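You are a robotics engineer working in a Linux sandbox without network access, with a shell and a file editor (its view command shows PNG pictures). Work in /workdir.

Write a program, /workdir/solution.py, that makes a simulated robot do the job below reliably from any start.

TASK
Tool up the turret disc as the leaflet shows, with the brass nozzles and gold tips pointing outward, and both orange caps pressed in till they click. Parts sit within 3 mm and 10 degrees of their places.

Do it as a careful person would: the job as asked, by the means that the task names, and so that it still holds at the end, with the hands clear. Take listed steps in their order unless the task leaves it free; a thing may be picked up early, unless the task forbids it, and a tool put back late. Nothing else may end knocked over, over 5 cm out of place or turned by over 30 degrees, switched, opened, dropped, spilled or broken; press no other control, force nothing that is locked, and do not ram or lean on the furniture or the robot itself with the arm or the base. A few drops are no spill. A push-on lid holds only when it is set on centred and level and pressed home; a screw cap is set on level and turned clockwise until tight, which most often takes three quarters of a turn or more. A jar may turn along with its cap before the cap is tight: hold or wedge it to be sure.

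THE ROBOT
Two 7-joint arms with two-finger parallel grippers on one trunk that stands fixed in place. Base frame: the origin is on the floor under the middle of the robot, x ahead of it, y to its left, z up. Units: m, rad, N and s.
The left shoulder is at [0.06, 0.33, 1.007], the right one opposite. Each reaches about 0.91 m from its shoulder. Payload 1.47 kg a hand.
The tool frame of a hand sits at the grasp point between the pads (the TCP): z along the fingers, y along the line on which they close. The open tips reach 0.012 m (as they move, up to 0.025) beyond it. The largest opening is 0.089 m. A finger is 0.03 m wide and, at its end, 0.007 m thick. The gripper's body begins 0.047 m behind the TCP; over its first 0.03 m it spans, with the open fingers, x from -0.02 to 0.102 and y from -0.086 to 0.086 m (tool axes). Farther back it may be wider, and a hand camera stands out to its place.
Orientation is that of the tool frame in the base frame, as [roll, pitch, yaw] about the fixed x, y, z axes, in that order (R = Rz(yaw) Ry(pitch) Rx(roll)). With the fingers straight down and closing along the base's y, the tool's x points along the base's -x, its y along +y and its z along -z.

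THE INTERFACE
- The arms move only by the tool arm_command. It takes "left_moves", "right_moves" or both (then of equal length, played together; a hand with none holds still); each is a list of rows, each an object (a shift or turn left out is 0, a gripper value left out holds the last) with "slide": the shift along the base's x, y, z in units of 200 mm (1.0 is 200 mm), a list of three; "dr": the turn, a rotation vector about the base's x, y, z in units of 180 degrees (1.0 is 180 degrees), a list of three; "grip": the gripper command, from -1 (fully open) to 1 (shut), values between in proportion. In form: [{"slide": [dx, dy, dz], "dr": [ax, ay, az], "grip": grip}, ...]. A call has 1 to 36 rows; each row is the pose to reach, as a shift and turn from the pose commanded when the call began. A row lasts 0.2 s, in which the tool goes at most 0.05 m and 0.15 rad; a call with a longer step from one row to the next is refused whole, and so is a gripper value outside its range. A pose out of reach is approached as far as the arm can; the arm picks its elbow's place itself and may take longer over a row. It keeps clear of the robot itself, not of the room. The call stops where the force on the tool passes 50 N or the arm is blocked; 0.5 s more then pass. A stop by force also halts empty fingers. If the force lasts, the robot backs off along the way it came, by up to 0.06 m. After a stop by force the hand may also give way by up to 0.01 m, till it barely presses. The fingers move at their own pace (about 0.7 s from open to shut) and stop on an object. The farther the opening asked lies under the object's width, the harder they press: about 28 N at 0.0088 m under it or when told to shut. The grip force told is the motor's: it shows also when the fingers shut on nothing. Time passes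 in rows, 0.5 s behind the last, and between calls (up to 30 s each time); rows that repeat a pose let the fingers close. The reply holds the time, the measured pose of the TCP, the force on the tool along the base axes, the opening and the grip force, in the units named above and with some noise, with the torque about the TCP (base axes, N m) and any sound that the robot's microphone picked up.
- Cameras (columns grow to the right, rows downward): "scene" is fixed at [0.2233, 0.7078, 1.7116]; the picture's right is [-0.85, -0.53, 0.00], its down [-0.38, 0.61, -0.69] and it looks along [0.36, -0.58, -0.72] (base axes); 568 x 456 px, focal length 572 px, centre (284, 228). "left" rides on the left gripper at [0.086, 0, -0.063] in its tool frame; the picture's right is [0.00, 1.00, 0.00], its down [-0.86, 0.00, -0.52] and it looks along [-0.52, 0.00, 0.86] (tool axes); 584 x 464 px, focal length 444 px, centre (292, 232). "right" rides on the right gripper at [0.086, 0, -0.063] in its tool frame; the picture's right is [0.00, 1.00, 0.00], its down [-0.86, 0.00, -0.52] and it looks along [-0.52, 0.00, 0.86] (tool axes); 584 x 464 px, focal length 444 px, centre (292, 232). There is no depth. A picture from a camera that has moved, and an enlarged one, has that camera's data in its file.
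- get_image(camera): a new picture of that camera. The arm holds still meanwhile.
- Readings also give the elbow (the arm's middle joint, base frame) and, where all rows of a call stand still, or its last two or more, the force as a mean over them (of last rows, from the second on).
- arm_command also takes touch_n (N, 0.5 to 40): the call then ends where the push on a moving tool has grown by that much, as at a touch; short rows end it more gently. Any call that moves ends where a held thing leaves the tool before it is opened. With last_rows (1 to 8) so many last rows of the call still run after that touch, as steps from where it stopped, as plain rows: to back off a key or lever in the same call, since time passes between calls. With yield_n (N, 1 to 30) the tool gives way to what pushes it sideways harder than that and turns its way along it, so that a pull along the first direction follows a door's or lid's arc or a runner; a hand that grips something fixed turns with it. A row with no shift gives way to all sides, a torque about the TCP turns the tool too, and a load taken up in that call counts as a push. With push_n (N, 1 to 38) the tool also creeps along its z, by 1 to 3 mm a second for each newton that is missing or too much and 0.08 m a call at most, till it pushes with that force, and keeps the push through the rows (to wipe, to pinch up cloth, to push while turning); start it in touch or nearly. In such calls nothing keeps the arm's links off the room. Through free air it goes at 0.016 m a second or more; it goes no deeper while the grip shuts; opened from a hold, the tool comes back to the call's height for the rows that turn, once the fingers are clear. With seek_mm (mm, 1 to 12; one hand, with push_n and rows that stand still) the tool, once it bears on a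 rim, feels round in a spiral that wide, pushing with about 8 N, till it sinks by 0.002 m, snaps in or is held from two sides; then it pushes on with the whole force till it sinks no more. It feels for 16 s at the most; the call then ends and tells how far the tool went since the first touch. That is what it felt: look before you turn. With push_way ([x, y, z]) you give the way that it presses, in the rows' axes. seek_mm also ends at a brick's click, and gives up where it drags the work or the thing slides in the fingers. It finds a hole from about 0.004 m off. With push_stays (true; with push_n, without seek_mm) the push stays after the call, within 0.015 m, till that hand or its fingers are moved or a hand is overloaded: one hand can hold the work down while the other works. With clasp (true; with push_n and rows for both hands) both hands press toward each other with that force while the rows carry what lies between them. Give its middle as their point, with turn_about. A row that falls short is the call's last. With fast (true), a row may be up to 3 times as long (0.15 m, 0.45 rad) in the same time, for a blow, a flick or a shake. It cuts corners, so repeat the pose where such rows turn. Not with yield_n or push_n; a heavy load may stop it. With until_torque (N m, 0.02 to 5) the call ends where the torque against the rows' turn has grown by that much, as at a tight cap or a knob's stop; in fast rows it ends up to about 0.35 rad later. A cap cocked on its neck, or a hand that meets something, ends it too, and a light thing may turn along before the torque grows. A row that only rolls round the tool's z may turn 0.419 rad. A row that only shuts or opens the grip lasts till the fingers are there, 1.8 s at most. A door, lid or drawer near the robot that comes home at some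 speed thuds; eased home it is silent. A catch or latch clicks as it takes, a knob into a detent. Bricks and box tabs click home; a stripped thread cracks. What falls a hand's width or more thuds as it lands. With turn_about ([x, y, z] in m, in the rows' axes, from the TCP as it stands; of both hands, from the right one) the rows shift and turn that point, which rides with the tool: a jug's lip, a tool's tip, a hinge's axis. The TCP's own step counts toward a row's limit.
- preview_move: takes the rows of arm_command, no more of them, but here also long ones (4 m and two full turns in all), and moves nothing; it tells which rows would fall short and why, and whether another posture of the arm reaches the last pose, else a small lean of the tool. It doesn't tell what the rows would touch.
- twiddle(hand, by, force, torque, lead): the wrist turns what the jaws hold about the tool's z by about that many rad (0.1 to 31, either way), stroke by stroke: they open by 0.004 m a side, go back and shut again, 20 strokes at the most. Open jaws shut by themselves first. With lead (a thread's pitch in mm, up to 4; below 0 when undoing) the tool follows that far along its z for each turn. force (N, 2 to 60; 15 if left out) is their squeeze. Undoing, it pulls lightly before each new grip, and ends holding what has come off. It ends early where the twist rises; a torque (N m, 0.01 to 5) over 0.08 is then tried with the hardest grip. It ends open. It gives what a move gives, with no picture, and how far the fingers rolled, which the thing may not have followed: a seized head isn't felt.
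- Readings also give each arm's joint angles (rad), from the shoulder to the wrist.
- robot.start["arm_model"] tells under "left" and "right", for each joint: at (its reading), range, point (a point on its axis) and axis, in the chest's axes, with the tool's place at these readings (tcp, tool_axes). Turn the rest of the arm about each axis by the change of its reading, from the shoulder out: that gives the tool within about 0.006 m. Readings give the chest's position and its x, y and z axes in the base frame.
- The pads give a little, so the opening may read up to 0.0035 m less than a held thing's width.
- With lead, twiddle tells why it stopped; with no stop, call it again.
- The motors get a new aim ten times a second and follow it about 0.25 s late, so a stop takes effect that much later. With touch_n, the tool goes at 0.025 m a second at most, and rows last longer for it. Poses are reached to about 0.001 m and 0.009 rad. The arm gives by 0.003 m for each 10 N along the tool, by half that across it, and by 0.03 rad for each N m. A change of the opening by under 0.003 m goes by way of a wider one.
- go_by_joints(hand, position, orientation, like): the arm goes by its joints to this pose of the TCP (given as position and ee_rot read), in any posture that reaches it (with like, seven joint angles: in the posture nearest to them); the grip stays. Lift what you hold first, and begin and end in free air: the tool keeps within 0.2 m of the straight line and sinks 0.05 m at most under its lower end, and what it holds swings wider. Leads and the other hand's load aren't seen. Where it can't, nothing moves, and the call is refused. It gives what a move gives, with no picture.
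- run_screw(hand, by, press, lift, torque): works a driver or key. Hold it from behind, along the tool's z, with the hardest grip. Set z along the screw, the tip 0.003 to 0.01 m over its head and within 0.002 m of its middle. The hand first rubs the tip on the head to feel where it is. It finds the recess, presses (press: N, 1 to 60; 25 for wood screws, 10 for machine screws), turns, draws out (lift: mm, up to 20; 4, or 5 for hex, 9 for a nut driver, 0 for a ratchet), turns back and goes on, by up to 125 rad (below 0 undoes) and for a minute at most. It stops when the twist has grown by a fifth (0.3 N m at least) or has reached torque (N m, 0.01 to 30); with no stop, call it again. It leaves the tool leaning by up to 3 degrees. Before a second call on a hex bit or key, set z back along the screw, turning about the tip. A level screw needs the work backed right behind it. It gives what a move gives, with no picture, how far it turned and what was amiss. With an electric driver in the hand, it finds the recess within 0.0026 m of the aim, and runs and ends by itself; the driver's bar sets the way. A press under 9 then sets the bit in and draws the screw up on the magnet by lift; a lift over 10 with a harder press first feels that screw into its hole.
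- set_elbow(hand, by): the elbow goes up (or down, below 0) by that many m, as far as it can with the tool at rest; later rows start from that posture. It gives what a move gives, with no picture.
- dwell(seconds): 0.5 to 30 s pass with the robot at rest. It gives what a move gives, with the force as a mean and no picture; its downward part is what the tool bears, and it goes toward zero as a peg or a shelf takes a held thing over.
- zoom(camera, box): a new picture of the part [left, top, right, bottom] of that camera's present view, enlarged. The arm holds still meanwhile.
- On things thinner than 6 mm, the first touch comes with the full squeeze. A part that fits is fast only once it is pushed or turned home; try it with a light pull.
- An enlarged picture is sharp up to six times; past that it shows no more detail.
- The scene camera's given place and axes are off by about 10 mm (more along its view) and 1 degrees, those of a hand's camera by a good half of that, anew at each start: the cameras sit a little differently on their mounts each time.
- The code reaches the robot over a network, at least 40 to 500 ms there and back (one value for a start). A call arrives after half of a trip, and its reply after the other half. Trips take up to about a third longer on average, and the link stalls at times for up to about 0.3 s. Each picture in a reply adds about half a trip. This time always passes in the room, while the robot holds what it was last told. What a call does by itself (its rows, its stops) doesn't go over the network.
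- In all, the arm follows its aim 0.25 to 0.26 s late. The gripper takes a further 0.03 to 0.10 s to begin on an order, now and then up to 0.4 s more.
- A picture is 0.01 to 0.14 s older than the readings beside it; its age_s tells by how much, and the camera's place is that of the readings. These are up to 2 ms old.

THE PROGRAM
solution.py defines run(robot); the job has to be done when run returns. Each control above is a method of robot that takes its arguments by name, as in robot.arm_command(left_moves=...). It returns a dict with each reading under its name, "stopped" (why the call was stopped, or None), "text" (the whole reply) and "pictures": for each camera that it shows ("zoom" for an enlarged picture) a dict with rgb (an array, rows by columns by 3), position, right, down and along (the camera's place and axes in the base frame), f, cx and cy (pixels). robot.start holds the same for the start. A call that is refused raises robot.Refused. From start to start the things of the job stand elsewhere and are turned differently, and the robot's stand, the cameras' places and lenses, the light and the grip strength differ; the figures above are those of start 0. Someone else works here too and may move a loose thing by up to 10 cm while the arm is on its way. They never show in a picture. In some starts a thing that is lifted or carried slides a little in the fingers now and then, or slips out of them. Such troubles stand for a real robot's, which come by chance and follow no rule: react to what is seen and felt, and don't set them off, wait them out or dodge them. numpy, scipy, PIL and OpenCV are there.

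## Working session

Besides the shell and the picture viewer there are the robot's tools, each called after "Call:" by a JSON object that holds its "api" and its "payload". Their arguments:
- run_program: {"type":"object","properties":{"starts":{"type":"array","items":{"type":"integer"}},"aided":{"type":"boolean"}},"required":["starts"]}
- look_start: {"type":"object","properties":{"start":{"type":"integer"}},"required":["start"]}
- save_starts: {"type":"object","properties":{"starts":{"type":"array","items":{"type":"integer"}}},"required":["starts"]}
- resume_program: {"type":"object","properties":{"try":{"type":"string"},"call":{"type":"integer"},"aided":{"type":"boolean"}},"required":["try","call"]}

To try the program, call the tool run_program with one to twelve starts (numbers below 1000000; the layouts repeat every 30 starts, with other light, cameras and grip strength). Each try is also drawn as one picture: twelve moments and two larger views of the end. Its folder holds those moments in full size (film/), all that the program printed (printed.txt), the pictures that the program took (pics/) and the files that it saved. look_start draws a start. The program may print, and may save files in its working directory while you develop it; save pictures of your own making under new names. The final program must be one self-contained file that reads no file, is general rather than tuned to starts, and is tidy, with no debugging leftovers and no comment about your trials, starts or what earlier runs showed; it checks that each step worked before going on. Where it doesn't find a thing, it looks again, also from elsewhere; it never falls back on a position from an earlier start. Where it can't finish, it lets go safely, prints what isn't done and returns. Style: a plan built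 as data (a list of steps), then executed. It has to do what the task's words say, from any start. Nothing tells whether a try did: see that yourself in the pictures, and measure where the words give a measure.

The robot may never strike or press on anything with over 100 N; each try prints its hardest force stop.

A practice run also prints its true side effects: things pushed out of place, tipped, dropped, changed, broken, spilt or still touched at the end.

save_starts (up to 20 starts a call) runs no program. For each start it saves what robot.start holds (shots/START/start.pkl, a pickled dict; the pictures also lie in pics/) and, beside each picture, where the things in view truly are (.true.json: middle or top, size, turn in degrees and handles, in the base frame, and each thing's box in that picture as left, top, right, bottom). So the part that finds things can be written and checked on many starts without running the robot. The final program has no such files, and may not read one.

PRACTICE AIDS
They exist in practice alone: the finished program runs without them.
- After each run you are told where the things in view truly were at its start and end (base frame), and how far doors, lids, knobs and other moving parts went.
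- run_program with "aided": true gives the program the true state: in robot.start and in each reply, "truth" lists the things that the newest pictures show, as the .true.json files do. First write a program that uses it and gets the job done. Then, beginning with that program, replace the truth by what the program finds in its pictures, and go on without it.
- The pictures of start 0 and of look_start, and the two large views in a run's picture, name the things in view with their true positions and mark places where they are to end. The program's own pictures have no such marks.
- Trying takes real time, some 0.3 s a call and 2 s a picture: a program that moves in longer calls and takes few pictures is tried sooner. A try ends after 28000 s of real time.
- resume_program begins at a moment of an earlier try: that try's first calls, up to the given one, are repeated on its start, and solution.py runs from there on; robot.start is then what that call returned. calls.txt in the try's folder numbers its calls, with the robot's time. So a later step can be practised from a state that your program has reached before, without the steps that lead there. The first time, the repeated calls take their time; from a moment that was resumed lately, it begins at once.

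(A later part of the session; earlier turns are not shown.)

```bash
cd /workdir; sed -n '228,436p' src/b_vision.py
```

```text
    cameras = list(dict.fromkeys(view.camera for view in views))
    for slack in (20, 2, 0.3):
        disc = adjusted(disc, pairs, (X, Y, Z, YAW), slack, cameras)
    return rated(replace(disc, floor=disc.pose.p[2] - 0.01), views)


def grid(half, step):
    steps = np.arange(-half, half + step / 2, step)
    return np.stack(np.meshgrid(steps, steps, [0.0], indexing="ij"), axis=-1)[:, :, 0]


def colour_spots(kind, views, heights, centre, count, known=()):
    """The points at these heights where the views agree on seeing the kind's colour, best first."""
    plane = grid(0.22, 2 * MM) + centre * [1, 1, 0]
    masks = [view.unexplained(kind.colour, known) for view in views]
    size = np.clip(kind.mark[1] / (6 * MM), 1.5, 4)
    layers = []
    for height in heights:
        seen = [sample(mask, view.pixels(plane + UP * height)) for view, mask in zip(views, masks)]
        agreed = np.sum(seen, axis=0) - np.max(seen, axis=0)
        layers.append(cv2.GaussianBlur(agreed, (0, 0), size) - cv2.GaussianBlur(agreed, (0, 0), 4 + 2 * size))
    layers = np.array(layers)
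    peaks = np.argwhere((layers == ndimage.maximum_filter(layers, (7, 11, 11))) & (layers > 0.02))
    layer, row, column = peaks[np.argsort(-layers[tuple(peaks.T)])].T
    spots = plane[row, column] + np.outer(np.asarray(heights)[layer], UP)
    return spots[np.sum([view.shows(spots, known) for view in views], axis=0) >= 2][:count]


def standing_at(kind, pivot, spot, foot, floor, views, yaws, shifts, others=()):
    """The best match for a thing of this kind that stands with its point `pivot` near the spot."""
    matches = []
    for yaw in yaws:
        pose = upright([*spot[:2], foot], yaw)
        thing = Thing(kind, pose + pose.R @ pivot * [-1, -1, 0], floor)
        scores = edge_match(thing, views, others, shifts.reshape(-1, 3))
        matches.append(replace(thing, pose=thing.pose + shifts.reshape(-1, 3)[scores.argmax()], score=scores.max()))
    return best_of(matches)


def best_of(matches):
    return max(matches, key=lambda thing: thing.score, default=None)


def find_disc(views, centre):
    """The disc, found by its yellow arrow at whatever height."""
    guesses = [standing_at(DISC, DISC.mark[0], spot, spot[2], spot[2] - 0.01, views[:2], np.radians(range(0, 360, 5)), grid(8 * MM, 2 * MM))
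               for spot in colour_spots(DISC, views, centre[2] + np.arange(-0.2, 0.2, 0.008), centre, 6)]
    return best_of(fitted(guess, views, (X, Y, Z, YAW), reaches=(10, 6, 4)) for guess in guesses)


def find_slab(kind, views, centre, table, others):
    guess = standing_at(kind, np.zeros(3), centre, table, table, views, np.radians(range(0, 180, 3)), grid(24 * MM, 2 * MM), others)
    return fitted(guess, views, (X, Y, YAW), others)


def at_place(part, place, tolerance=3.5 * MM):
    off = place.pose.inverse() @ part.pose
    turned = part.kind.keyed and abs(off.yaw) > np.radians(9)
    return np.linalg.norm(part.middle - place.middle) < tolerance and off.tilt < np.radians(8) and not turned


def find_racked(views, centre, table, known):
    """The parts that stand in racks, besides the known things; each spot goes to the kind that matches it best."""
    matches = []
    for kind in KINDS.values():
        foot, pivot = table + kind.racked[0], kind.mark[0]
        yaws, shifts = (np.radians(range(0, 360, 15)), grid(6 * MM, 2 * MM)) if kind.keyed else ([0], grid(12 * MM, 2 * MM))
        for spot in colour_spots(kind, views, [foot + pivot[2]], centre, 14, known):
            guess = standing_at(kind, pivot, spot, foot, foot + kind.racked[1], views, yaws, shifts)
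            if guess.score > SURE / 2 and sum(view.frames(spot) for view in views) >= len(views) - 1:
                matches.append(fitted(guess, views, (X, Y, YAW) if kind.keyed else (X, Y)))
    found = []
    for match in sorted(matches, key=lambda thing: -thing.score):
        if match.score > 1.2 * SURE and all(np.linalg.norm((match.middle - other.middle)[:2]) > 0.025 for other in found):
            if at_place(fitted(match, views, np.eye(6)), match, 5 * MM):
                found.append(match)
    return found


# ------------------------------------------------------------------ seeing a part in any pose

def likeness(shape, places, axes, views, blur, thin):
    """A quick score for many poses of a shape at once, from every `thin`th edge point, heedless of what hides what."""
    points, ways, first, second, sharp = (getattr(shape, name)[::thin] for name in ("points", "ways", "first", "second", "sharp"))
    sums = {}

    def add(name, which, values, weights):
        sums[name] = sums.get(name, 0) + np.array([np.bincount(which, w, len(places)) for w in (values * weights, weights)])

    def project(view, turns, origins, local):
        seen = np.einsum("kij,kj->ki", turns, local) + origins
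        column, row = np.clip(np.rint(seen[:, :2] / seen[:, 2:] * view.f + view.centre), 0, view.size - 1).astype(int).T
        return seen, row, column

    for view in views:
        turns, origins = view.eye.R.T @ axes, view.eye.inward(places)
        eyes = -np.einsum("nji,nj->ni", turns, origins)
        a, b = (eyes @ normals.T > np.sum(normals * points, axis=1) for normals in (first, second))
        which, shown = np.nonzero((a ^ b) | (sharp & a & b))
        seen, row, column = project(view, turns[which], origins[which], points[shown])
        way = np.einsum("kij,kj->ki", turns[which], ways[shown])
        way = way[:, :2] - seen[:, :2] * way[:, 2:] / seen[:, 2:]
        direction = np.rint(np.arctan2(-way[:, 0], way[:, 1]) * 8 / np.pi).astype(int) % 8
        add("edge", which, view.lines(blur)[row, column, direction], np.linalg.norm(way, axis=1))
        for prism in (p for p in shape.prisms if p.colour):
            some = slice(None, None, max(1, len(prism.spots) // 40))
            which, shown = np.nonzero(unit(eyes) @ prism.spot_normals[some].T > 0.25)
            _, row, column = project(view, turns[which], origins[which], prism.spots[some][shown])
            add(prism.colour, which, view.colours[prism.colour][row, column], np.ones(len(which)))
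    edge, *tints = (total / np.maximum(weight, 1) for total, weight in sums.values())
    return edge * (0.4 + 0.6 * np.mean(tints, axis=0))


RANDOM = np.random.default_rng(0)
# poses kept, offspring of each, their scatter in degrees and in mm, blur, thinning
GENERATIONS = ((60, 30, 14, 4, 4, 3), (24, 40, 8, 2.5, 3, 3), (12, 60, 5, 1.5, 1, 2), (6, 80, 3, 1, 0, 2), (4, 80, 1.5, 0.5, 0, 2))


def bred(kind, views, pivot, spots, axes):
    """The best poses that come of scattering the best of these again and again; the part's `pivot` is at the spots."""
    score = likeness(kind.shape, spots - axes @ pivot, axes, views, 6, 4)
    for keep, brood, degrees, mm, blur, thin in GENERATIONS:
        parents = np.repeat(np.argsort(-score)[:keep], brood)
        shift, twist = RANDOM.normal(size=(2, len(parents), 3)) * RANDOM.uniform(0.2, 1, (len(parents), 1))
        shift[::brood] = twist[::brood] = 0
        spots, axes = spots[parents] + shift * mm * MM, axes[parents] @ turn(twist * np.radians(degrees) * [0.7, 0.7, 2])
        score = likeness(kind.shape, spots - axes @ pivot, axes, views, blur, thin).reshape(-1, brood)
        best = np.arange(len(score)) * brood + score.argmax(axis=1)
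        spots, axes, score = spots[best], axes[best], score.max(axis=1)
    return [Pose(spot - R @ pivot, R) for spot, R in zip(spots, axes)]


def spins(count):
    return turn(np.outer(RANDOM.uniform(-np.pi, np.pi, count), UP))


def guesses_by_colour(kind, views, spots):
    count = 3000 if kind.keyed else 1000
    for spot in spots:
        yield from bred(kind, views, kind.mark[0], RANDOM.normal(spot, 2 * MM, (count, 3)), Rotation.random(count, RANDOM).as_matrix())


def guesses_for_holder(kind, views, centre, known):
    """A holder may lie on its nozzle, so it is also looked for wherever the surfaces look like steel."""
    for corner in grid(0.1, 0.2).reshape(-1, 3):
        spots = grid(0.1, 2 * MM).reshape(-1, 3) + (centre + corner) * [1, 1, 0]
        for thing in known:
            under = thing.kind.shape.hides(thing.pose.inward(spots), thing.pose.inward(centre + 100 * UP))
            spots[under, 2] = thing.skin[:, 2].max()
        spots += UP * 0.021
        spots = spots[sum(view.shows(spots, known) * sample(view.colours["steel"], view.pixels(spots)) for view in views) > 1.5]
        if len(spots):
            tilts, quarters = np.radians(RANDOM.choice([90, 90, 105, 170], 8000)), RANDOM.integers(4, size=8000) * np.pi / 2
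            axes = spins(8000) @ turn(np.outer(tilts, [0, 1, 0])) @ turn(np.outer(quarters, UP))
            yield from bred(kind, views, UP * 0.049, RANDOM.choice(spots, 8000), axes)


def guesses_like(thing, views):
    """The thing as it is, spun about its axis, slid along it and turned end for end."""
    yield thing.pose
    for flip, pivot in product((0, np.pi), (thing.kind.shape.middle * UP, thing.kind.mark[0] * UP)):
        axes = thing.pose.R @ turn([flip, 0, 0]) @ spins(600) @ turn(RANDOM.normal(0, 0.1, (600, 3)))
        spots = thing.pose.outward(RANDOM.normal(pivot, [2 * MM, 2 * MM, 6 * MM], (600, 3)))
        yield from bred(thing.kind, views, pivot, spots, axes)[:2]


def judged(kind, pose, views, known):
    """The guess fitted; it scores only if enough of it is seen, it rests on something and it enters nothing but a hole."""
    thing = fitted(Thing(kind, pose), views, np.eye(6), known, reaches=(3, 2))
    seen = sum(len(view.outline(thing, known)[0]) for view in views)
    whole = sum(len(kind.shape.outline(thing.pose.inward(view.eye.p))[0]) for view in views)
    room = np.min([other.distance(thing.skin) for other in known], axis=0)
    lowest = thing.skin[:, 2] < thing.skin[:, 2].min() + 0.04
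    in_hole = lowest & (np.abs(kind.shape.skin[:, 2] - kind.mark[0][2]) > 5 * MM) & (abs(thing.pose.R[2, 2]) > 0.35)
    apart = min(np.linalg.norm(thing.middle - other.middle) for other in known)
    possible = room.min() < 5 * MM and room[~in_hole].min() > -5 * MM and apart > 0.012
    return replace(thing, score=thing.score * ramp(seen / whole, 0, 0.4) * possible)


def find_stray(kind, views, centre, table, known, hunch=None):
    """The best match for a part that is none of the known things, however it lies."""
    guesses = [*guesses_by_colour(kind, views, colour_spots(kind, views, table + np.arange(0.004, 0.17, 0.005), centre, 10, known))]
    if hunch:
        guesses += guesses_like(hunch, views)
    elif kind.stage == "holder":
        guesses += guesses_for_holder(kind, views, centre, known)
    matches = sorted((judged(kind, pose, views, known) for pose in guesses), key=lambda thing: -thing.score)
    return best_of(judged(kind, pose, views, known) for match in matches[:2] for pose in guesses_like(match, views))


def find_held(part, hand, gap, views):
    """The part, which was last known to be here, as it sits between this hand's pads now."""
    kind, closing = part.kind, hand.R[:, 1]
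    pivot = part.pose.inward(hand.outward(PINCH)) * UP
    guesses, matches = [part.pose], []
    for swivel in np.radians([0, 0, -60, 60, -120, 120]):
        axes = turn(np.outer(RANDOM.normal(swivel, 0.4, 2000), closing)) @ part.pose.R @ spins(2000)
        slides = RANDOM.normal(0, [6 * MM, 0, 6 * MM], (2000, 3)) @ hand.R.T + axes[:, :, 2] * RANDOM.normal(0, 8 * MM, (2000, 1))
        guesses += bred(kind, views, pivot, part.pose.outward(pivot) + slides, axes)[:3]
    fingers = [Thing(Kind("hand", Shape(*hand_shape(round(gap, 3)).solids[:5])), hand)]
    for pose in guesses:
        level = turn(np.cross(closing, pose.R[:, 2]) * (closing @ pose.R[:, 2])) @ pose.R
        pose = Pose(pose.outward(pivot) - level @ pivot, level)
        freedoms = [X, Y, Z, np.r_[0, 0, 0, closing @ level]] + [YAW] * kind.keyed
        match = fitted(Thing(kind, pose), views, freedoms, fingers, reaches=(8, 5, 3, 2))
        off_centre = (match.pose.p - part.pose.p) @ closing
        if abs(off_centre) < 5 * MM and match.distance(hand.outward(PINCH)) < 0.02:
            matches.append(replace(match, pose=match.pose + -off_centre * closing))
    return best_of(matches)
```

```bash
cd /workdir; cat src/c_arm.py src/d_plan.py
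```

```text
# ------------------------------------------------------------------ moving

FULL_STRETCH = 0.640            # from the shoulder to the wrist's bend, a little short of the limit
FULL_ROLL = np.radians(176)


class Retry(Exception):
    """What was just tried has failed."""


class GiveUp(Exception):
    """The job can't go on."""


class Stance(Pose):
    """A pose of the hand: fingers down and camera toward an unwrapped heading, then swung about a level axis."""

    def __init__(self, p, heading, swing):
        super().__init__(p, turn(swing) @ hand_axes(heading, 0))
        self.heading, self.swing = heading, np.array(swing, float)

    def __add__(self, shift):
        return Stance(self.p + shift, self.heading, self.swing)

    def at_height(self, z):
        return self + UP * (z - self.p[2])

    def drawn_back(self, length):
        return self + -length * self.R[:, 2]

    def toward(self, goal, share):
        return Stance(*(a + share * (b - a) for a, b in ((self.p, goal.p), (self.heading, goal.heading), (self.swing, goal.swing))))


def leaning(p, heading, lean):
    """The stance whose fingers close level and lean toward the camera's side."""
    return Stance(p, heading, lean * np.array([np.sin(heading), -np.cos(heading), 0]))


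def between(start, goal, step=0.03, eased=True):
    """The stances of a straight move, one for each row."""
    angle = np.hypot(goal.heading - start.heading, np.linalg.norm(goal.swing - start.swing))
    rows = max(np.linalg.norm(goal.p - start.p) / step, angle / 0.09)
    shares = np.linspace(0, 1, int(rows) + (3 if eased else 2))[1:]
    return [start.toward(goal, s * s * (3 - 2 * s) if eased else s) for s in shares]


class Arm:
    """One arm: its latest readings, the stance that it is told to hold and its camera."""

    def __init__(self, robot, side):
        self.robot, self.side, self.sign = robot, side, 1 if side == "left" else -1
        start = robot.start
        self.shoulder = np.array(start["chest position"]) + np.array([0.06, 0.33 * self.sign, 0]) @ np.array(start["chest axes"])
        self.heard_click = False
        self.read(start)
        self.camera = Camera(self.pose.inverse() @ reported_pose(start["pictures"][side]))
        self.rest = leaning(self.shoulder + [0.44, 0.05 * self.sign, 0.045], 0.0, np.radians(20))
        self.stance = self.aim = self.stance_of(self.pose)
        self.moves_since_contact = 0

    def read(self, reply):
        axes = Rotation.from_euler("xyz", reply[f"{self.side}_ee_rot"]).as_matrix()
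        self.pose = Pose(reply[f"{self.side}_position"], axes)
        self.gap, self.stopped = reply[f"{self.side}_finger_gap"], reply["stopped"] or ""
        self.heard_click |= "snap" in str(reply.get("heard"))

    def facing(self, p, swing, heading):
        """The stance whose fingers are swung toward the other arm."""
        return Stance(p, heading, [-self.sign * swing, 0, 0])

    def bearing(self, point):
        return np.arctan2(*(point - self.shoulder)[1::-1])

    def stretch(self, pose):
        fingers = pose.R[:, 2]
        home = self.shoulder - (pose.p - 0.247 * fingers)
        return np.linalg.norm(home - 0.076 * unit(home - fingers * (home @ fingers)))

    def roll(self, stance):
        return stance.heading - self.bearing(stance.p - 0.247 * stance.R[:, 2])

    def stance_of(self, pose):
        """The pose as a stance, with its heading on the side that the wrist can roll to."""
        fingers = pose.R[:, 2]
        swing = unit(np.cross(-UP, fingers)) * np.arccos(np.clip(-fingers[2], -1, 1))
        ahead = self.bearing(pose.p - 0.247 * fingers)
        return Stance(pose.p, ahead + wrap(Pose(R=turn(-swing) @ pose.R).yaw - ahead), swing)

    def within_reach(self, stance):
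        """The stance, drawn toward the shoulder as far as the arm's length asks."""
        while self.stretch(stance) > FULL_STRETCH and np.linalg.norm((stance.p - self.shoulder)[:2]) > 0.3:
            stance = stance + 2 * MM * unit((self.shoulder - stance.p) * [1, 1, 0])
        return stance

    def viewpoint(self, target, heading, lean, distance):
        """The stance from which the camera looks at the target."""
        camera = Pose(R=hand_axes(heading, lean)) @ self.camera.on_hand
        return self.within_reach(leaning(target - distance * camera.R[:, 2] - camera.p, heading, lean))

    def take_rest_posture(self):
        orientation = Rotation.from_matrix(self.rest.R).as_euler("xyz")
        self.read(self.robot.go_by_joints(hand=self.side, position=self.rest.p.tolist(), orientation=orientation.tolist(),
                                          like=[0, -0.2, 0, 1.9, 0, 1.0, 0]))
        self.stance = self.aim = self.rest
        self.moves_since_contact = 8

    def command(self, stances, opening=None, **options):
        """One call of rows. Rows count from the pose last commanded, so that is kept track of as `aim`."""
        rows = [{"slide": ((s.p - self.aim.p) / 0.2).tolist(), "dr": (rotvec(s.R @ self.aim.R.T) / np.pi).tolist()} for s in stances]
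        if opening is not None:
            rows[0]["grip"] = float(np.clip(1 - 2 * opening / WIDEST, -1, 1))
        self.read(self.robot.arm_command(**{f"{self.side}_moves": rows}, **options))
        self.stance = self.aim = stances[-1]
        off, twist = self.pose.p - self.aim.p, rotvec(self.pose.R @ self.aim.R.T)
        if self.stopped or "push_n" in options or np.linalg.norm(off) > 0.016 or np.linalg.norm(twist) > 0.08:
            self.stance = self.aim = self.stance_of(self.pose)
            self.moves_since_contact = 0
        return self.stance is stances[-1]

    def follow(self, stances, opening=None):
        """Runs through the stances in free air."""
        stances = stances + stances[-1:]
        for first in range(0, len(stances), 24):
            if not self.command(stances[first:first + 24], opening):
                raise Retry(f"the {self.side} arm did not get there ({self.stopped or 'out of reach'})")
        self.moves_since_contact += 1
        off, twist = self.pose.p - self.aim.p, rotvec(self.pose.R @ self.aim.R.T)
        share = 1 if np.linalg.norm(off) > 3.5 * MM else 1 / (1 + min(self.moves_since_contact, 8))
        self.aim = Pose(self.aim.p + share * off, turn(share * np.clip(twist, -0.01, 0.01)) @ self.aim.R)

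    def move(self, goal, step=0.02):
        self.follow([self.within_reach(stance) for stance in between(self.stance, goal, step)], None)

    def feel(self, goal, way, newtons, step=4 * MM):
        """Goes this way to the goal, or till the push on the hand has grown by so much."""
        start, settled = goal + way * ((self.stance.p - goal.p) @ way), self.moves_since_contact
        self.command([self.within_reach(stance) for stance in between(start, goal, step, eased=False)], touch_n=newtons)
        if "as much as was asked" in self.stopped:
            self.stance = self.aim = goal + way * ((self.pose.p - goal.p) @ way)
            self.moves_since_contact = settled

    def open_to(self, opening):
        self.command([self.stance] * 2, opening)

    def look(self):
        return View(self.robot.get_image(camera=self.side)["pictures"][self.side], self.camera, self.gap)


# ------------------------------------------------------------------ planning

@dataclass(frozen=True)
class Step:
    kind: Kind
    station: int

    def __str__(self):
        return f"{self.kind.name} at station {self.station}"


def make_plan():
    return [Step(KINDS[name], station) for stage in LEAFLET_STAGES
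            for station, names in STATION_LIST.items() for name in names if KINDS[name].stage == stage]


OPENINGS = {0.022: 0.0, 0.012: 0.3, 0.006: 0.8}     # over a part's width to take it, and what each costs
OPEN_TO_LEAVE = 0.012
HOVER = 0.022                                       # of a part's foot over the rim of its hole
PAD = 0.015                                         # half a pad's width
STEEL = 77e3                                        # N in a cubic metre
FIRM_TORQUE = 0.1                                   # N m that the pads can be trusted with
STEEPEST = np.radians(42)                           # of the fingers against the plumb line, near the table


@dataclass(frozen=True, eq=False)
class Grip:
    """The hand's pose in a part's frame, the width between the pads and how poor a grip it is."""
    pose: Pose
    width: float
    cost: float
    lean: float


def span(kind, low, high, heading):
    """The width of this stretch of a part along the line on which the hand closes, and where its middle is."""
    points = np.vstack([solid.points for solid in kind.shape.solids])
    across = points[(points[:, 2] >= low * MM) & (points[:, 2] <= high * MM)] @ [-np.sin(heading), np.cos(heading), 0]
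    return np.ptp(across), (across.max() + across.min()) / 2


@cache
def seating_grips(kind):
    """The grips from above, which leave the foot free to go into its hole."""
    grips = []
    for low, back, headings in kind.pinches:
        for heading, lean in product(headings, np.radians([10, 15, 20, 25])):
            width, aside = span(kind, low, np.inf, heading)
            pose = upright([0, 0, 0], heading) @ Pose([-back * MM, aside, low * MM], hand_axes(0, lean)) @ Pose([PAD, 0, -finger_length(width)])
            grips.append(Grip(pose, width, 20 * (lean - np.radians(15)) ** 2, lean))
    return grips


@cache
def spare_grips(kind):
    """The grips from any side. Those that leave no room for the other hand's seating grip cost more."""
    grips, free_from = [], min(low for low, _, _ in kind.pinches) * MM
    for low, high, headings in kind.zones:
        spans = [span(kind, low, high, heading) for heading in headings]
        width, aside = spans[0]
        axis = np.outer(np.arange(low, high) + 0.5, UP) * MM
        skin = upright([0, 0, 0], headings[0]).inward(kind.shape.skin)
        wider = skin[np.abs(skin[:, 1] - aside) > width / 2 + MM]
        heights = np.arange(low - 12, high + 13, 3 if high - low < 40 else 8) * MM
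        for lean, past, height in product(np.radians(range(-165, 181, 15)), (0.0028, 0.0045, 0.0065, 0.010, 0.015), heights):
            tips = Pose([np.copysign(1, lean) * (past - PAD * abs(np.cos(lean))), 0, height], hand_axes(0, lean))
            on_pad, off_pad = (np.minimum(PAD - np.abs(x), -z) for x, _, z in (tips.inward(axis).T, tips.inward(wider).T))
            purchase, margin = np.clip(on_pad, 0, 5 * MM).sum() / MM, -off_pad.max(initial=-1)
            if purchase > 12 and margin > MM:
                blocks = tips.outward([[x, 0, z] for x in (-PAD, PAD) for z in (0, -0.025)])[:, 2].max() > free_from - 3 * MM
                cost = 1.5 * ramp(purchase, 80, 10) + 0.6 * ramp(margin, 3 * MM, MM) + 1.5 * blocks
                hand = tips @ Pose([0, 0, -finger_length(width)])
                grips += [Grip(upright([0, 0, 0], heading) @ (hand + [0, across, 0]), size, cost, lean)
                          for heading, (size, across) in zip(headings, spans)]
    return grips


def cheapest(options, extra):
    """Of (cost, option) pairs the one that is cheapest with its `extra` cost, which is worked out only where it can matter."""
    least, best = np.inf, None
    for cost, option in sorted(options, key=lambda pair: pair[0]):
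        if cost >= least:
            break
        total = cost + extra(option, least - cost)
        if total < least:
            least, best = total, option
    return least, best


def strain(arm, stance, rise=0.0):
    """What it costs the arm to work in this stance and to rise from it; infinite where it can't."""
    stretch, roll = max(arm.stretch(stance), arm.stretch(stance + UP * rise)), abs(arm.roll(stance))
    return np.inf if stretch > FULL_STRETCH or roll > FULL_ROLL else ramp(stretch, 0.58, FULL_STRETCH) + 3 * (roll / np.pi) ** 2


def crowding(pose, gap, things):
    """What it costs to have the hand so near these things; infinite where it would more than graze one."""
    room = gaps(hand_shape(round(gap, 3)), pose, things)
    return np.inf if room.min() < -MM else np.sum(ramp(room, 0.012, 0) ** 2 + 4 * ramp(room, MM, -MM))


def tried_before(stance, failed):
    return 2 * sum(np.linalg.norm(stance.p - old.p) < 0.02 and np.linalg.norm(stance.R - old.R) < 0.4 for old in failed)


def sag(part, hand):
    """What it costs to hold the part so that its weight tries to swivel it between the pads."""
    shape = part.kind.shape
    lever = part.pose.R @ (shape.centre - part.pose.inward(hand.outward(PINCH)) * UP)
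    return (STEEL * shape.volume * (np.cross(lever, UP) @ hand.R[:, 1]) / FIRM_TORQUE) ** 2


def steepness(pose):
    return np.arccos(np.clip(-pose.R[2, 2], -1, 1))


def seating(arm, held, width, place, things):
    """The cost and the stance of the best way to have the part, so held, at its place."""
    hands = [place.pose @ upright([0, 0, 0], yaw) @ held.inverse() for yaw in ([0] if place.kind.keyed else ALL_ROUND)]
    stances = [arm.stance_of(hand) for hand in hands if steepness(hand) < STEEPEST]
    return cheapest([(strain(arm, stance, place.kind.seated[1] + 0.008), stance) for stance in stances],
                    lambda stance, _: crowding(stance, width + OPEN_TO_LEAVE, things))


@dataclass(eq=False)
class Errand:
    """One way for an arm to take a part from among the things `around`."""
    arm: Arm
    part: Thing
    grip: Grip
    around: list
    spare: float = None         # how much wider than the part the fingers come

    @cached_property
    def stance(self):
        return self.arm.stance_of(self.part.pose @ self.grip.pose)


def best_errand(options, place, things, failed):
    """The least awkward of (cost, errand) pairs, or None. With a place, the part has to be seated there by the same grip."""
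    seatings = {}

    def extra(errand, budget):
        arm, part, grip, stance = errand.arm, errand.part, errand.grip, errand.stance
        cost = strain(arm, stance, part.kind.racked[1] + 0.008) + sag(part, stance) + tried_before(stance, failed)
        if place and cost < budget:
            key = arm, grip if part.kind.keyed else grip.lean
            if key not in seatings:
                seatings[key] = seating(arm, grip.pose.inverse(), grip.width, place, things)[0]
            cost += seatings[key]
        if cost >= budget or np.isinf(crowding(stance, grip.width, errand.around)) or \
                gaps(hand_shape(round(grip.width + 6 * MM, 3)), stance, [part]).min() < 0.5 * MM:
            return np.inf
        crowded, errand.spare = cheapest([(price, spare) for spare, price in OPENINGS.items()],
                                         lambda spare, _: crowding(stance, grip.width + spare, errand.around))
        return cost + crowded

    return cheapest(options, extra)[1]


def pick_ups(arms, part, grips, things):
    """The errands that take the part where it is."""
    around = [thing for thing in things if thing is not part]
    fingers = np.array([grip.pose.R[:, 2] for grip in grips]) @ part.pose.R.T
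    leans = np.arccos(np.clip(-fingers[:, 2], -1, 1))
    return [(grip.cost + ramp(lean, np.radians(15), STEEPEST) ** 2, Errand(arm, part, grip, around))
            for grip, lean in zip(grips, leans) if lean < STEEPEST for arm in arms]


def hand_overs(giver, load, taker, grips, meeting):
    """The errands that take the part out of the giver's hand; the two hands lean toward each other alike."""
    hands = [Kind("hand", hand_shape(round(giver.gap + more, 3))) for more in (0, OPEN_TO_LEAVE)]
    options = []
    for grip in grips:
        taking = load.pose.R @ grip.pose.R[:, 2]
        swing = np.arccos(np.clip(taking[2], -1, 1)) / 2
        if np.radians(35) < swing < np.radians(85):
            down, over = unit(UP + taking), unit(taking - UP) * giver.sign
            for pitch in np.radians([0, -20, 20, -40, 40]):
                hand = Pose(meeting, turn([0, pitch, 0]) @ np.array([np.cross(down, over), over, -down]))
                askew, heading = abs(hand.R[0, 2]), abs(giver.stance_of(hand).heading)
                if askew < 0.2 and heading < np.radians(135):
                    part = Thing(load.kind, hand @ load.pose)
                    cost = grip.cost + (swing - np.radians(52)) ** 2 / 0.3 + (heading / np.pi) ** 2 + 2 * askew + 4 * sag(part, hand)
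                    options.append((cost, Errand(taker, part, grip, [Thing(kind, hand) for kind in hands])))
    return options


STROKE = 0.016                  # of the fingertips over a part, which rolls half as far


def best_nudge(arms, part, things, failed):
    """The arm, the stance and the way in which shut fingertips, set on the part, draw it into the open."""
    around, skin, options = [thing for thing in things if thing is not part], part.skin, []
    bearing = np.arctan2(*part.pose.R[1::-1, 2])
    for arm, quarter in product(arms, range(4)):
        way = turn(UP * (bearing + quarter * np.pi / 2))[:, 0]
        moved = part.pose + way * STROKE
        beyond = np.linalg.norm((part.middle + way * STROKE - arm.shoulder)[:2]) - 0.62
        gain = 2 * np.sum(ramp(gaps(part.kind.shape, moved, around), 0.03, -0.005)) + 100 * max(beyond - 0.1, 0) + 10 * abs(beyond)
        outward = arm.bearing(part.middle)
        for along, heading, lean in product((0, -0.3, 0.3), range(4), np.radians([0, 10, 20, 30])):
            point = part.pose.outward(part.kind.shape.middle * [1, 1, 1 + along])
            point[2] = skin[np.linalg.norm((skin - point)[:, :2], axis=1) < 0.012, 2].max(initial=point[2])
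            stance = arm.stance_of(Stance(point, bearing + heading * np.pi / 2, leaning(point, outward, lean).swing))
            corners = np.array([[x, y, finger_length(0)] for x in (-PAD, PAD) for y in (-0.007, 0.007)]) @ stance.R.T
            stance = stance + -(corners[np.argsort(corners @ way)[:2]].mean(axis=0) + 4 * MM * way)
            cost = gain + (quarter % 2 == 0) + abs(along) + lean + strain(arm, stance, 0.03) + tried_before(stance, failed)
            options.append((cost, (arm, stance, way)))
    return cheapest(options, lambda nudge, _: sum(crowding(nudge[1] + nudge[2] * gone, 0.0, around) for gone in (0, 1.5 * STROKE)) / 4)[1]
```

```bash
cd /workdir; cat src/e_job.py src/f_run.py
```

```text
# ------------------------------------------------------------------ the work

DISC_VIEWS = ((0, 31, 0.30), (0, 44, 0.27), (-80, 12, 0.27), (0, 8, 0.26), (80, 12, 0.27))     # heading, lean, distance
WIDE_VIEWS = ((80, 2, 0.33), (0, 12, 0.33), (0, 40, 0.35), (-80, 2, 0.33))
CLOSE_VIEWS = ((-100, 2, 0.25), (-30, 25, 0.25), (30, 5, 0.24), (100, 5, 0.25))
HELD_VIEWS = ((40, -60), (40, 60), (75, 0))                                                    # swing, heading


@dataclass
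class Hold:
    """The part in a hand: `load` has its pose in the tool frame, which holds good while `known`."""
    arm: Arm
    load: Thing
    gap: float
    known: bool
    doubts: int = 0


class Job:
    def __init__(self, robot):
        self.robot = robot
        self.arms = [Arm(robot, "left"), Arm(robot, "right")]
        self.disc = None
        self.fixtures = {}
        self.loose = []
        self.mounted = {}
        self.hold = None
        self.last_seen = None       # where the part in work was before it went missing
        self.hemmed_in = False      # whether something unseen kept the fingers from it
        self.failed = []            # the stances in which taking a part has failed

    @property
    def things(self):
        return [self.disc, *self.fixtures.values(), *self.loose, *self.mounted.values()]

    @property
    def table(self):
        return self.disc.pose.p[2] - DISC_HEIGHT

    @property
    def meeting(self):
        """Where the hands meet: between the shoulders, clear of everything on the table."""
        return (self.arms[0].shoulder + self.arms[1].shoulder) * [0.5, 0.5, 0] + [0.56, 0, self.table + 0.32]

    def other(self, arm):
        return self.arms[arm is self.arms[0]]

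    def place_of(self, step):
        foot, hidden = step.kind.seated
        pose = self.disc.pose @ upright([0, 0, foot], station_angle(step.station)) @ Pose([BORE_CIRCLE, 0, 0])
        return Thing(step.kind, pose, pose.p[2] + hidden)

    # -- getting about

    def room(self, arm, stance, opening):
        """The least room that the hand and its load have, over the disc's level and from the things."""
        if not self.disc:
            return np.inf
        bodies = [(hand_shape(round(max(arm.gap, opening or 0), 3)), stance)]
        if self.hold and self.hold.arm is arm:
            bodies.append((self.hold.load.kind.shape, stance @ self.hold.load.pose))
        over_disc = min(pose.outward(shape.skin)[:, 2].min() for shape, pose in bodies) - self.disc.pose.p[2]
        return min(over_disc, *(gaps(shape, pose, self.things, 0.05).min() for shape, pose in bodies))

    def go_round(self, arm, goal, opening=None):
        """Up, across as low as is safe, and down."""
        start, clearance = arm.stance, 0.045 if self.hold and not self.hold.known else 0.016
        for height in max(start.p[2], goal.p[2]) + np.arange(0, 0.25, 0.01):
            first, last = (arm.within_reach(stance.at_height(height)) for stance in (start, goal))
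            across = [arm.within_reach(stance) for stance in between(first, last)]
            if all(self.room(arm, stance, opening) > clearance for stance in across):
                break
        up, down = ([arm.within_reach(s) for s in between(a, b, 0.02)] if abs(a.p[2] - b.p[2]) > MM else []
                    for a, b in ((start, start.at_height(height)), (goal.at_height(height), goal)))
        arm.follow(up + across + down, opening)

    def rest(self, arm):
        if np.linalg.norm(arm.stance.p - arm.rest.p) > 0.01:
            self.go_round(arm, arm.rest)
            arm.take_rest_posture()

    def travel(self, arm, goal, opening=None):
        self.rest(self.other(arm))
        self.go_round(arm, goal, opening)

    def look_round(self, target, viewpoints, arm=None):
        arm = arm or min(self.arms, key=lambda arm: np.linalg.norm(arm.shoulder - target))
        views = []
        for heading, lean, distance in viewpoints:
            stance = arm.viewpoint(target, arm.bearing(target) + np.radians(heading) * arm.sign, np.radians(lean), distance)
            while self.room(arm, stance, WIDEST) < 0.03:
                stance = arm.within_reach(stance + UP * 0.01)
            self.travel(arm, stance, WIDEST)
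            views.append(arm.look())
        return views

    # -- finding things

    def find_the_disc(self):
        left = self.arms[0]
        for ahead, aside in ((0.58, 0), (0.58, 0.25), (0.72, 0.1), (0.45, 0.1), (0.58, -0.15)):
            centre = np.array([left.shoulder[0] + ahead, aside, left.shoulder[2] - 0.25])
            disc = find_disc([self.look_round(centre + [0, y, 0], [(0, 31, 0.42)], left)[0] for y in (0.09, 0, -0.09)], centre)
            if disc and disc.score > SURE:
                self.disc = disc
                return
        raise GiveUp("the disc was not found")

    def calibrate(self):
        views = []
        for arm in self.arms:
            views += self.look_round(self.disc.pose.p, DISC_VIEWS, arm)
            self.disc = calibrated(self.disc, views)
        if self.disc.score < 1.5 * SURE:
            raise Retry("the cameras' pictures of the disc don't agree")
        self.fixtures[TABLE] = Thing(TABLE, upright(self.disc.pose.p - UP * DISC_HEIGHT))
        self.note_slab(BASE_PLATE, views[:len(DISC_VIEWS)], self.disc.pose.p, [self.disc])

    def note_slab(self, kind, views, centre, others):
        found = find_slab(kind, views, centre, self.table, others)
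        note("slab", found)
        if found.score > (1.4 if kind in self.fixtures else 0.75) * SURE:
            self.fixtures[kind] = found

    def note_racked(self, views, centre):
        """Renews what is known of the racks in these views and of the parts in them."""
        found = find_racked(views, centre, self.table, [self.disc, *self.mounted.values()])
        self.loose = found + [thing for thing in self.loose if all(np.linalg.norm(thing.middle - new.middle) > 0.025 for new in found)
                              and not all(view.shows(thing.middle[None], ())[0] for view in views)]
        for rack, stages in RACKS.items():
            members = [thing.pose.p for thing in self.loose if thing.kind.stage in stages]
            if any(thing.kind.stage in stages for thing in found):
                self.note_slab(rack, views, (np.min(members, axis=0) + np.max(members, axis=0)) / 2, found)

    def missing(self, kind):
        """How many parts of this kind are not accounted for."""
        listed = sum(names.count(kind.name) for names in STATION_LIST.values())
        return listed - sum(thing.kind is kind for thing in self.things)

    def find_the_parts(self):
        for ahead, aside in ((0.03, -0.32), (0.03, 0.32), (0.12, 0.25), (0.12, -0.25), (0, -0.5), (0, 0.5)):
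            if any(self.missing(kind) > 0 for kind in KINDS.values()):
                centre = self.disc.pose.p + [ahead, aside, 0.04 - DISC_HEIGHT]
                self.note_racked(self.look_round(centre, WIDE_VIEWS), centre)

    def survey(self):
        self.disc = None
        for arm in self.arms:
            arm.camera.mount = np.zeros(6)
            arm.take_rest_posture()
        self.find_the_disc()
        self.calibrate()
        self.find_the_parts()
        return True

    def places_to_search(self):
        """Points all over the table, beginning where the part was last seen."""
        middle = self.disc.pose.p + [0, 0, 0.04 - DISC_HEIGHT]
        x, y, _ = middle if self.last_seen is None else self.last_seen
        near = np.array([max(x, middle[0] - 0.04), y, middle[2]])
        others = [middle + [ahead, aside, 0] for ahead in (-0.04, 0.15) for aside in np.arange(-0.6, 0.61, 0.2)]
        distances = [np.linalg.norm(centre - near) for centre in others]
        return [near] + [others[i] for i in np.argsort(distances) if distances[i] > 0.04]

    def search(self, kind):
        """Looks for a missing part, and gives it if it is astray."""
        for count, centre in enumerate(self.places_to_search()):
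            views = self.look_round(centre, WIDE_VIEWS)
            if count == 0:
                self.note_racked(views, centre)
                if self.missing(kind) <= 0:
                    return None
            part = find_stray(kind, views, centre, self.table, self.things)
            note("stray", centre, part)
            if part and part.score > 0.7 * SURE:
                part = find_stray(kind, self.look_round(part.middle, CLOSE_VIEWS), part.middle, self.table, self.things, part)
                note("stray close", part)
                if part.score > 0.9 * SURE:
                    return part
        raise GiveUp(f"the {kind.name} was not found")

    def sits(self, place, views):
        """Whether these views, or else closer ones, show the part at its place."""
        others = [thing for thing in self.things if thing is not place]
        for closer in (False, True):
            views = self.look_round(place.middle, CLOSE_VIEWS) if closer else views
            freedoms = ([X, Y, Z] if len(views) > 1 else views[0].sideways(place)) + [YAW] * place.kind.keyed
            seen = fitted(place, views, freedoms, others)
            note("seated", seen, place)
            if seen.score > 0.75 * SURE and at_place(seen, place):
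                return True
        return False

    def inspect(self):
        """Shows the held part to the other hand's camera and so learns how it sits in the fingers."""
        hold = self.hold
        arm, other = hold.arm, self.other(hold.arm)

        def cost(stance):
            part = Thing(hold.load.kind, stance @ hold.load.pose)
            return arm.sign * part.pose.R[1, 2] + 0.2 * abs(stance.heading) + 2 * sag(part, stance)

        stance = min((arm.facing(self.meeting, np.radians(50), heading) for heading in np.radians([0, -45, 45, -90, 90])), key=cost)
        self.travel(arm, stance)
        views = []
        for swing, heading in np.radians(HELD_VIEWS):
            self.go_round(other, other.facing((stance @ hold.load.pose).outward(hold.load.kind.shape.middle), swing, heading).drawn_back(0.17), WIDEST)
            views.append(other.look())
        views.append(arm.look())
        hand = views[-1].hand
        part = find_held(Thing(hold.load.kind, hand @ hold.load.pose), hand, arm.gap, views)
        note("held", part, Thing(hold.load.kind, hand @ hold.load.pose))
        if not part or part.score < 0.7 * SURE:
            hold.doubts += 1
            raise Retry("it can't be made out in the fingers")
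        hold.load.pose, hold.gap, hold.known = hand.inverse() @ part.pose, arm.gap, True

    # -- handling

    def close_on(self, errand):
        """Makes sure that the part is where the errand has it, and grips it. Gives the hold."""
        arm, part, grip, stance = errand.arm, errand.part, errand.grip, errand.stance
        standoff = 0.15 if self.hold else 0.075
        self.failed.append(stance)
        self.go_round(arm, arm.within_reach(stance.drawn_back(standoff)), grip.width + errand.spare)
        views = [arm.look()] + ([self.hold.arm.look()] if self.hold else [])
        seen = fitted(part, views, views[0].sideways(part), errand.around, reaches=(10, 6, 3, 2))
        note("hover", seen, part)
        if seen.score < SURE / 2 or np.linalg.norm(seen.pose.p - part.pose.p) > 4 * MM:
            raise Retry("it is no longer where it was seen")
        arm.move(stance.drawn_back(0.03))
        arm.feel(stance, stance.R[:, 2], 8)
        short = np.linalg.norm(arm.stance.p - stance.p)
        if short < 3 * MM:
            if arm.stopped:
                arm.move(arm.stance.drawn_back(0.5 * MM))
            arm.open_to(0)
        if short >= 3 * MM or abs(arm.gap - grip.width) > 4 * MM:
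            self.hemmed_in = short >= 3 * MM and not self.hold
            note("short", short * 1e3, arm.gap)
            self.let_go(arm, grip.width + errand.spare, standoff)
            raise Retry("the fingers did not close on it")
        self.failed.pop()
        held = grip.pose.inverse() + arm.pose.inward(stance.p) * [1, 0, 1]
        return Hold(arm, Thing(part.kind, held), arm.gap, known=part.in_hole)

    def let_go(self, arm, opening, length=0.06):
        arm.open_to(opening)
        arm.move(arm.stance.drawn_back(length))

    def pick_up(self, step):
        """Takes a part for the step, a stray one first, and draws it out of its hole."""
        parts = [part for part in self.loose if part.kind is step.kind]
        strays = [part for part in parts if not part.in_hole]
        errand = self.choose(step, lambda grips: [option for part in strays or parts for option in pick_ups(self.arms, part, grips, self.things)])
        if strays and (self.hemmed_in or not errand):
            return self.nudge(strays[0])
        if not errand:
            raise GiveUp(f"no {step.kind.name} is within reach")
        arm, part = errand.arm, errand.part
        for each in (self.other(arm), arm):
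            self.rest(each)
        try:
            self.hold = self.close_on(errand)
        finally:
            self.lose_sight_of(part)
        arm.heard_click = False
        axis = part.pose.R[:, 2]
        arm.move(arm.stance + (step.kind.racked[1] + 0.008) * (axis * np.sign(axis[2]) if abs(axis[2]) > 0.8 else UP), step=0.012)

    def choose(self, step, options):
        """The best errand by a grip that can seat the part, or else by any grip."""
        errand = (best_errand(options(seating_grips(step.kind)), self.place_of(step), self.things, self.failed)
                  or best_errand(options(spare_grips(step.kind)), None, self.things, self.failed))
        note("errand", step, errand)
        return errand

    def lose_sight_of(self, part):
        self.loose.remove(part)
        self.last_seen = part.middle

    def nudge(self, part):
        """Draws a part that can't be gripped into the open, in two strokes."""
        nudge = best_nudge(self.arms, part, self.things, self.failed)
        if not nudge:
            raise GiveUp(f"the {part.kind.name} lies where it can't be gripped")
        arm, stance, way = nudge
        note("nudge", arm.side, stance.p, way)
        self.failed.append(stance)
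        self.hemmed_in = False
        try:
            self.travel(arm, arm.within_reach(stance + UP * 0.03), 0.0)
            for start in (stance, stance + way * STROKE / 2):
                arm.move(start + UP * 0.012)
                arm.feel(start + UP * -0.005, -UP, 3, step=2 * MM)
                arm.command(between(arm.stance, arm.stance + way * STROKE, 2 * MM, eased=False), push_n=4, push_way=[0, 0, -1])
                arm.move(arm.stance + UP * 0.012, step=4 * MM)
        finally:
            self.lose_sight_of(part)

    def hand_over(self, step):
        """Passes the part to the other hand, by a grip that can seat it if there is one."""
        hold = self.hold
        giver, taker = hold.arm, self.other(hold.arm)
        errand = self.choose(step, lambda grips: hand_overs(giver, hold.load, taker, grips, self.meeting))
        if not errand:
            hold.doubts += 2
            raise Retry("the other hand can't take it over")
        self.rest(taker)
        self.go_round(giver, giver.stance_of(errand.part.pose @ hold.load.pose.inverse()))
        hold.known, hold.doubts = False, hold.doubts + 1
        self.hold = self.close_on(errand)
        self.hold.known = False
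        self.let_go(giver, giver.gap + OPEN_TO_LEAVE, 0.16)

    def seat(self, step, home):
        """Lowers the part into its hole by touch, lets go and checks that it sits there."""
        hold, place = self.hold, self.place_of(step)
        arm, depth = hold.arm, step.kind.seated[1]
        if abs(arm.roll(home)) > np.radians(140):
            self.rest(arm)
        self.travel(arm, home + UP * (depth + HOVER))
        hold.known = False
        arm.feel(home + UP * -0.006, -UP, 8)
        note("down", arm.pose.p - home.p)
        if arm.gap > hold.gap / 2 and arm.pose.p[2] - home.p[2] > (4 if step.kind.stage == "cap" else 1.5) * MM:
            arm.command([arm.stance] * 2, push_n=12, seek_mm=4 + 2 * hold.doubts, push_way=[0, 0, -1])
            note("seek", arm.pose.p - home.p)
        entered = arm.gap > hold.gap / 2 and arm.pose.p[2] - home.p[2] < depth / 2
        if step.kind.stage == "cap":
            for _ in range(2):
                if entered and not arm.heard_click:
                    arm.feel(arm.stance + UP * -0.008, -UP, 12, step=2 * MM)
            entered = entered and arm.heard_click
        if not entered:
            hold.doubts += 1
            raise Retry("it did not go in")
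        self.hold, self.last_seen = None, place.middle
        self.let_go(arm, hold.gap + OPEN_TO_LEAVE, 0.07)
        if not self.sits(place, [arm.look()]):
            raise Retry("it does not sit at its place")
        self.mounted[step] = place

    def put_aside(self):
        """Lays the held part down where the table is free."""
        hold = self.hold
        arm, options = hold.arm, []
        for ahead, aside, heading in product((-0.04, 0.0, 0.04), np.arange(0, 0.54, 0.015), np.radians([0, -90, 90])):
            stance = leaning(self.disc.pose.p + [ahead, aside * arm.sign, 0], heading, np.radians(10))
            lowest = min((stance @ hold.load.pose).outward(hold.load.kind.shape.skin)[:, 2].min(), stance.outward(hand_shape(0.0).skin)[:, 2].min())
            stance = stance + UP * (self.table - lowest)
            options.append((min(strain(arm, stance, 0.1), 50), stance))
        raised = [thing for thing in self.things if thing.kind is not TABLE]
        _, stance = cheapest(options, lambda s, _: min(crowding(s, arm.gap + OPEN_TO_LEAVE, raised), 20)
                             + 20 * ramp(gaps(hold.load.kind.shape, s @ hold.load.pose, raised).min(), 0.02, 0))
        self.travel(arm, stance + UP * 0.06)
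        arm.feel(stance + UP * -0.03, -UP, 5)
        self.hold, self.last_seen = None, arm.pose.p
        self.let_go(arm, arm.gap + OPEN_TO_LEAVE)

    # -- one step

    def advance(self, step):
        """Does the next thing that the step needs, and tells whether the step is done."""
        hold, place = self.hold, self.place_of(step)
        if not hold and self.missing(step.kind) > 0:
            part = self.search(step.kind)
            if part and at_place(part, place) and (step.kind.stage != "cap" or any(arm.heard_click for arm in self.arms)):
                self.mounted[step] = place
            elif part:
                self.loose.append(part)
        elif not hold:
            self.pick_up(step)
        elif hold.doubts > 2:
            self.put_aside()
        elif not hold.known:
            self.inspect()
        elif home := seating(hold.arm, hold.load.pose, hold.gap, place, self.things)[1]:
            self.seat(step, home)
        else:
            self.hand_over(step)
        return step in self.mounted

    def take_stock(self):
        """After a mishap: lets things come to rest and feels whether the part is still in the hand."""
        reply = self.robot.dwell(seconds=2)
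        for arm in self.arms:
            arm.read(reply)
        if self.hold and self.hold.arm.gap < 5 * MM:
            self.hold, self.last_seen = None, self.hold.arm.pose.p
        elif self.hold:
            self.hold.known = False

    def keep_at(self, title, action, times):
        """Repeats the action till it tells that it is done."""
        for _ in range(times):
            try:
                if action():
                    return
            except (Retry, self.robot.Refused) as trouble:
                print(f"{title}: {trouble}")
                self.take_stock()
        raise GiveUp(f"{title} did not succeed")

    def carry_out(self, step):
        self.failed = []
        for arm in self.arms:
            arm.heard_click = False
        self.keep_at(step, lambda: self.advance(step), 60)

    # -- the end

    def check(self):
        """Looks the disc over, and strikes out what no longer sits at its place."""
        views = self.look_round(self.disc.pose.p + UP * 0.03, WIDE_VIEWS)
        self.mounted = {step: place for step, place in self.mounted.items() if self.sits(place, views)}
        return True

    def withdraw(self):
        """Lays down what is still held and takes both hands away."""
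        if self.hold:
            self.put_aside()
        for arm in self.arms:
            self.rest(arm)
        return True


def run(robot):
    job, plan = Job(robot), make_plan()
    try:
        job.keep_at("finding the things", job.survey, 3)
        for step in plan:
            job.carry_out(step)
        job.keep_at("the last check", job.check, 3)
    except GiveUp as reason:
        print(f"Stopped: {reason}.")
    finally:
        with suppress(GiveUp):
            job.keep_at("taking the hands away", job.withdraw, 3)
    left = [str(step) for step in plan if step not in job.mounted]
    print(f"Not done: {', '.join(left)}." if left else "The disc is tooled up.")
```

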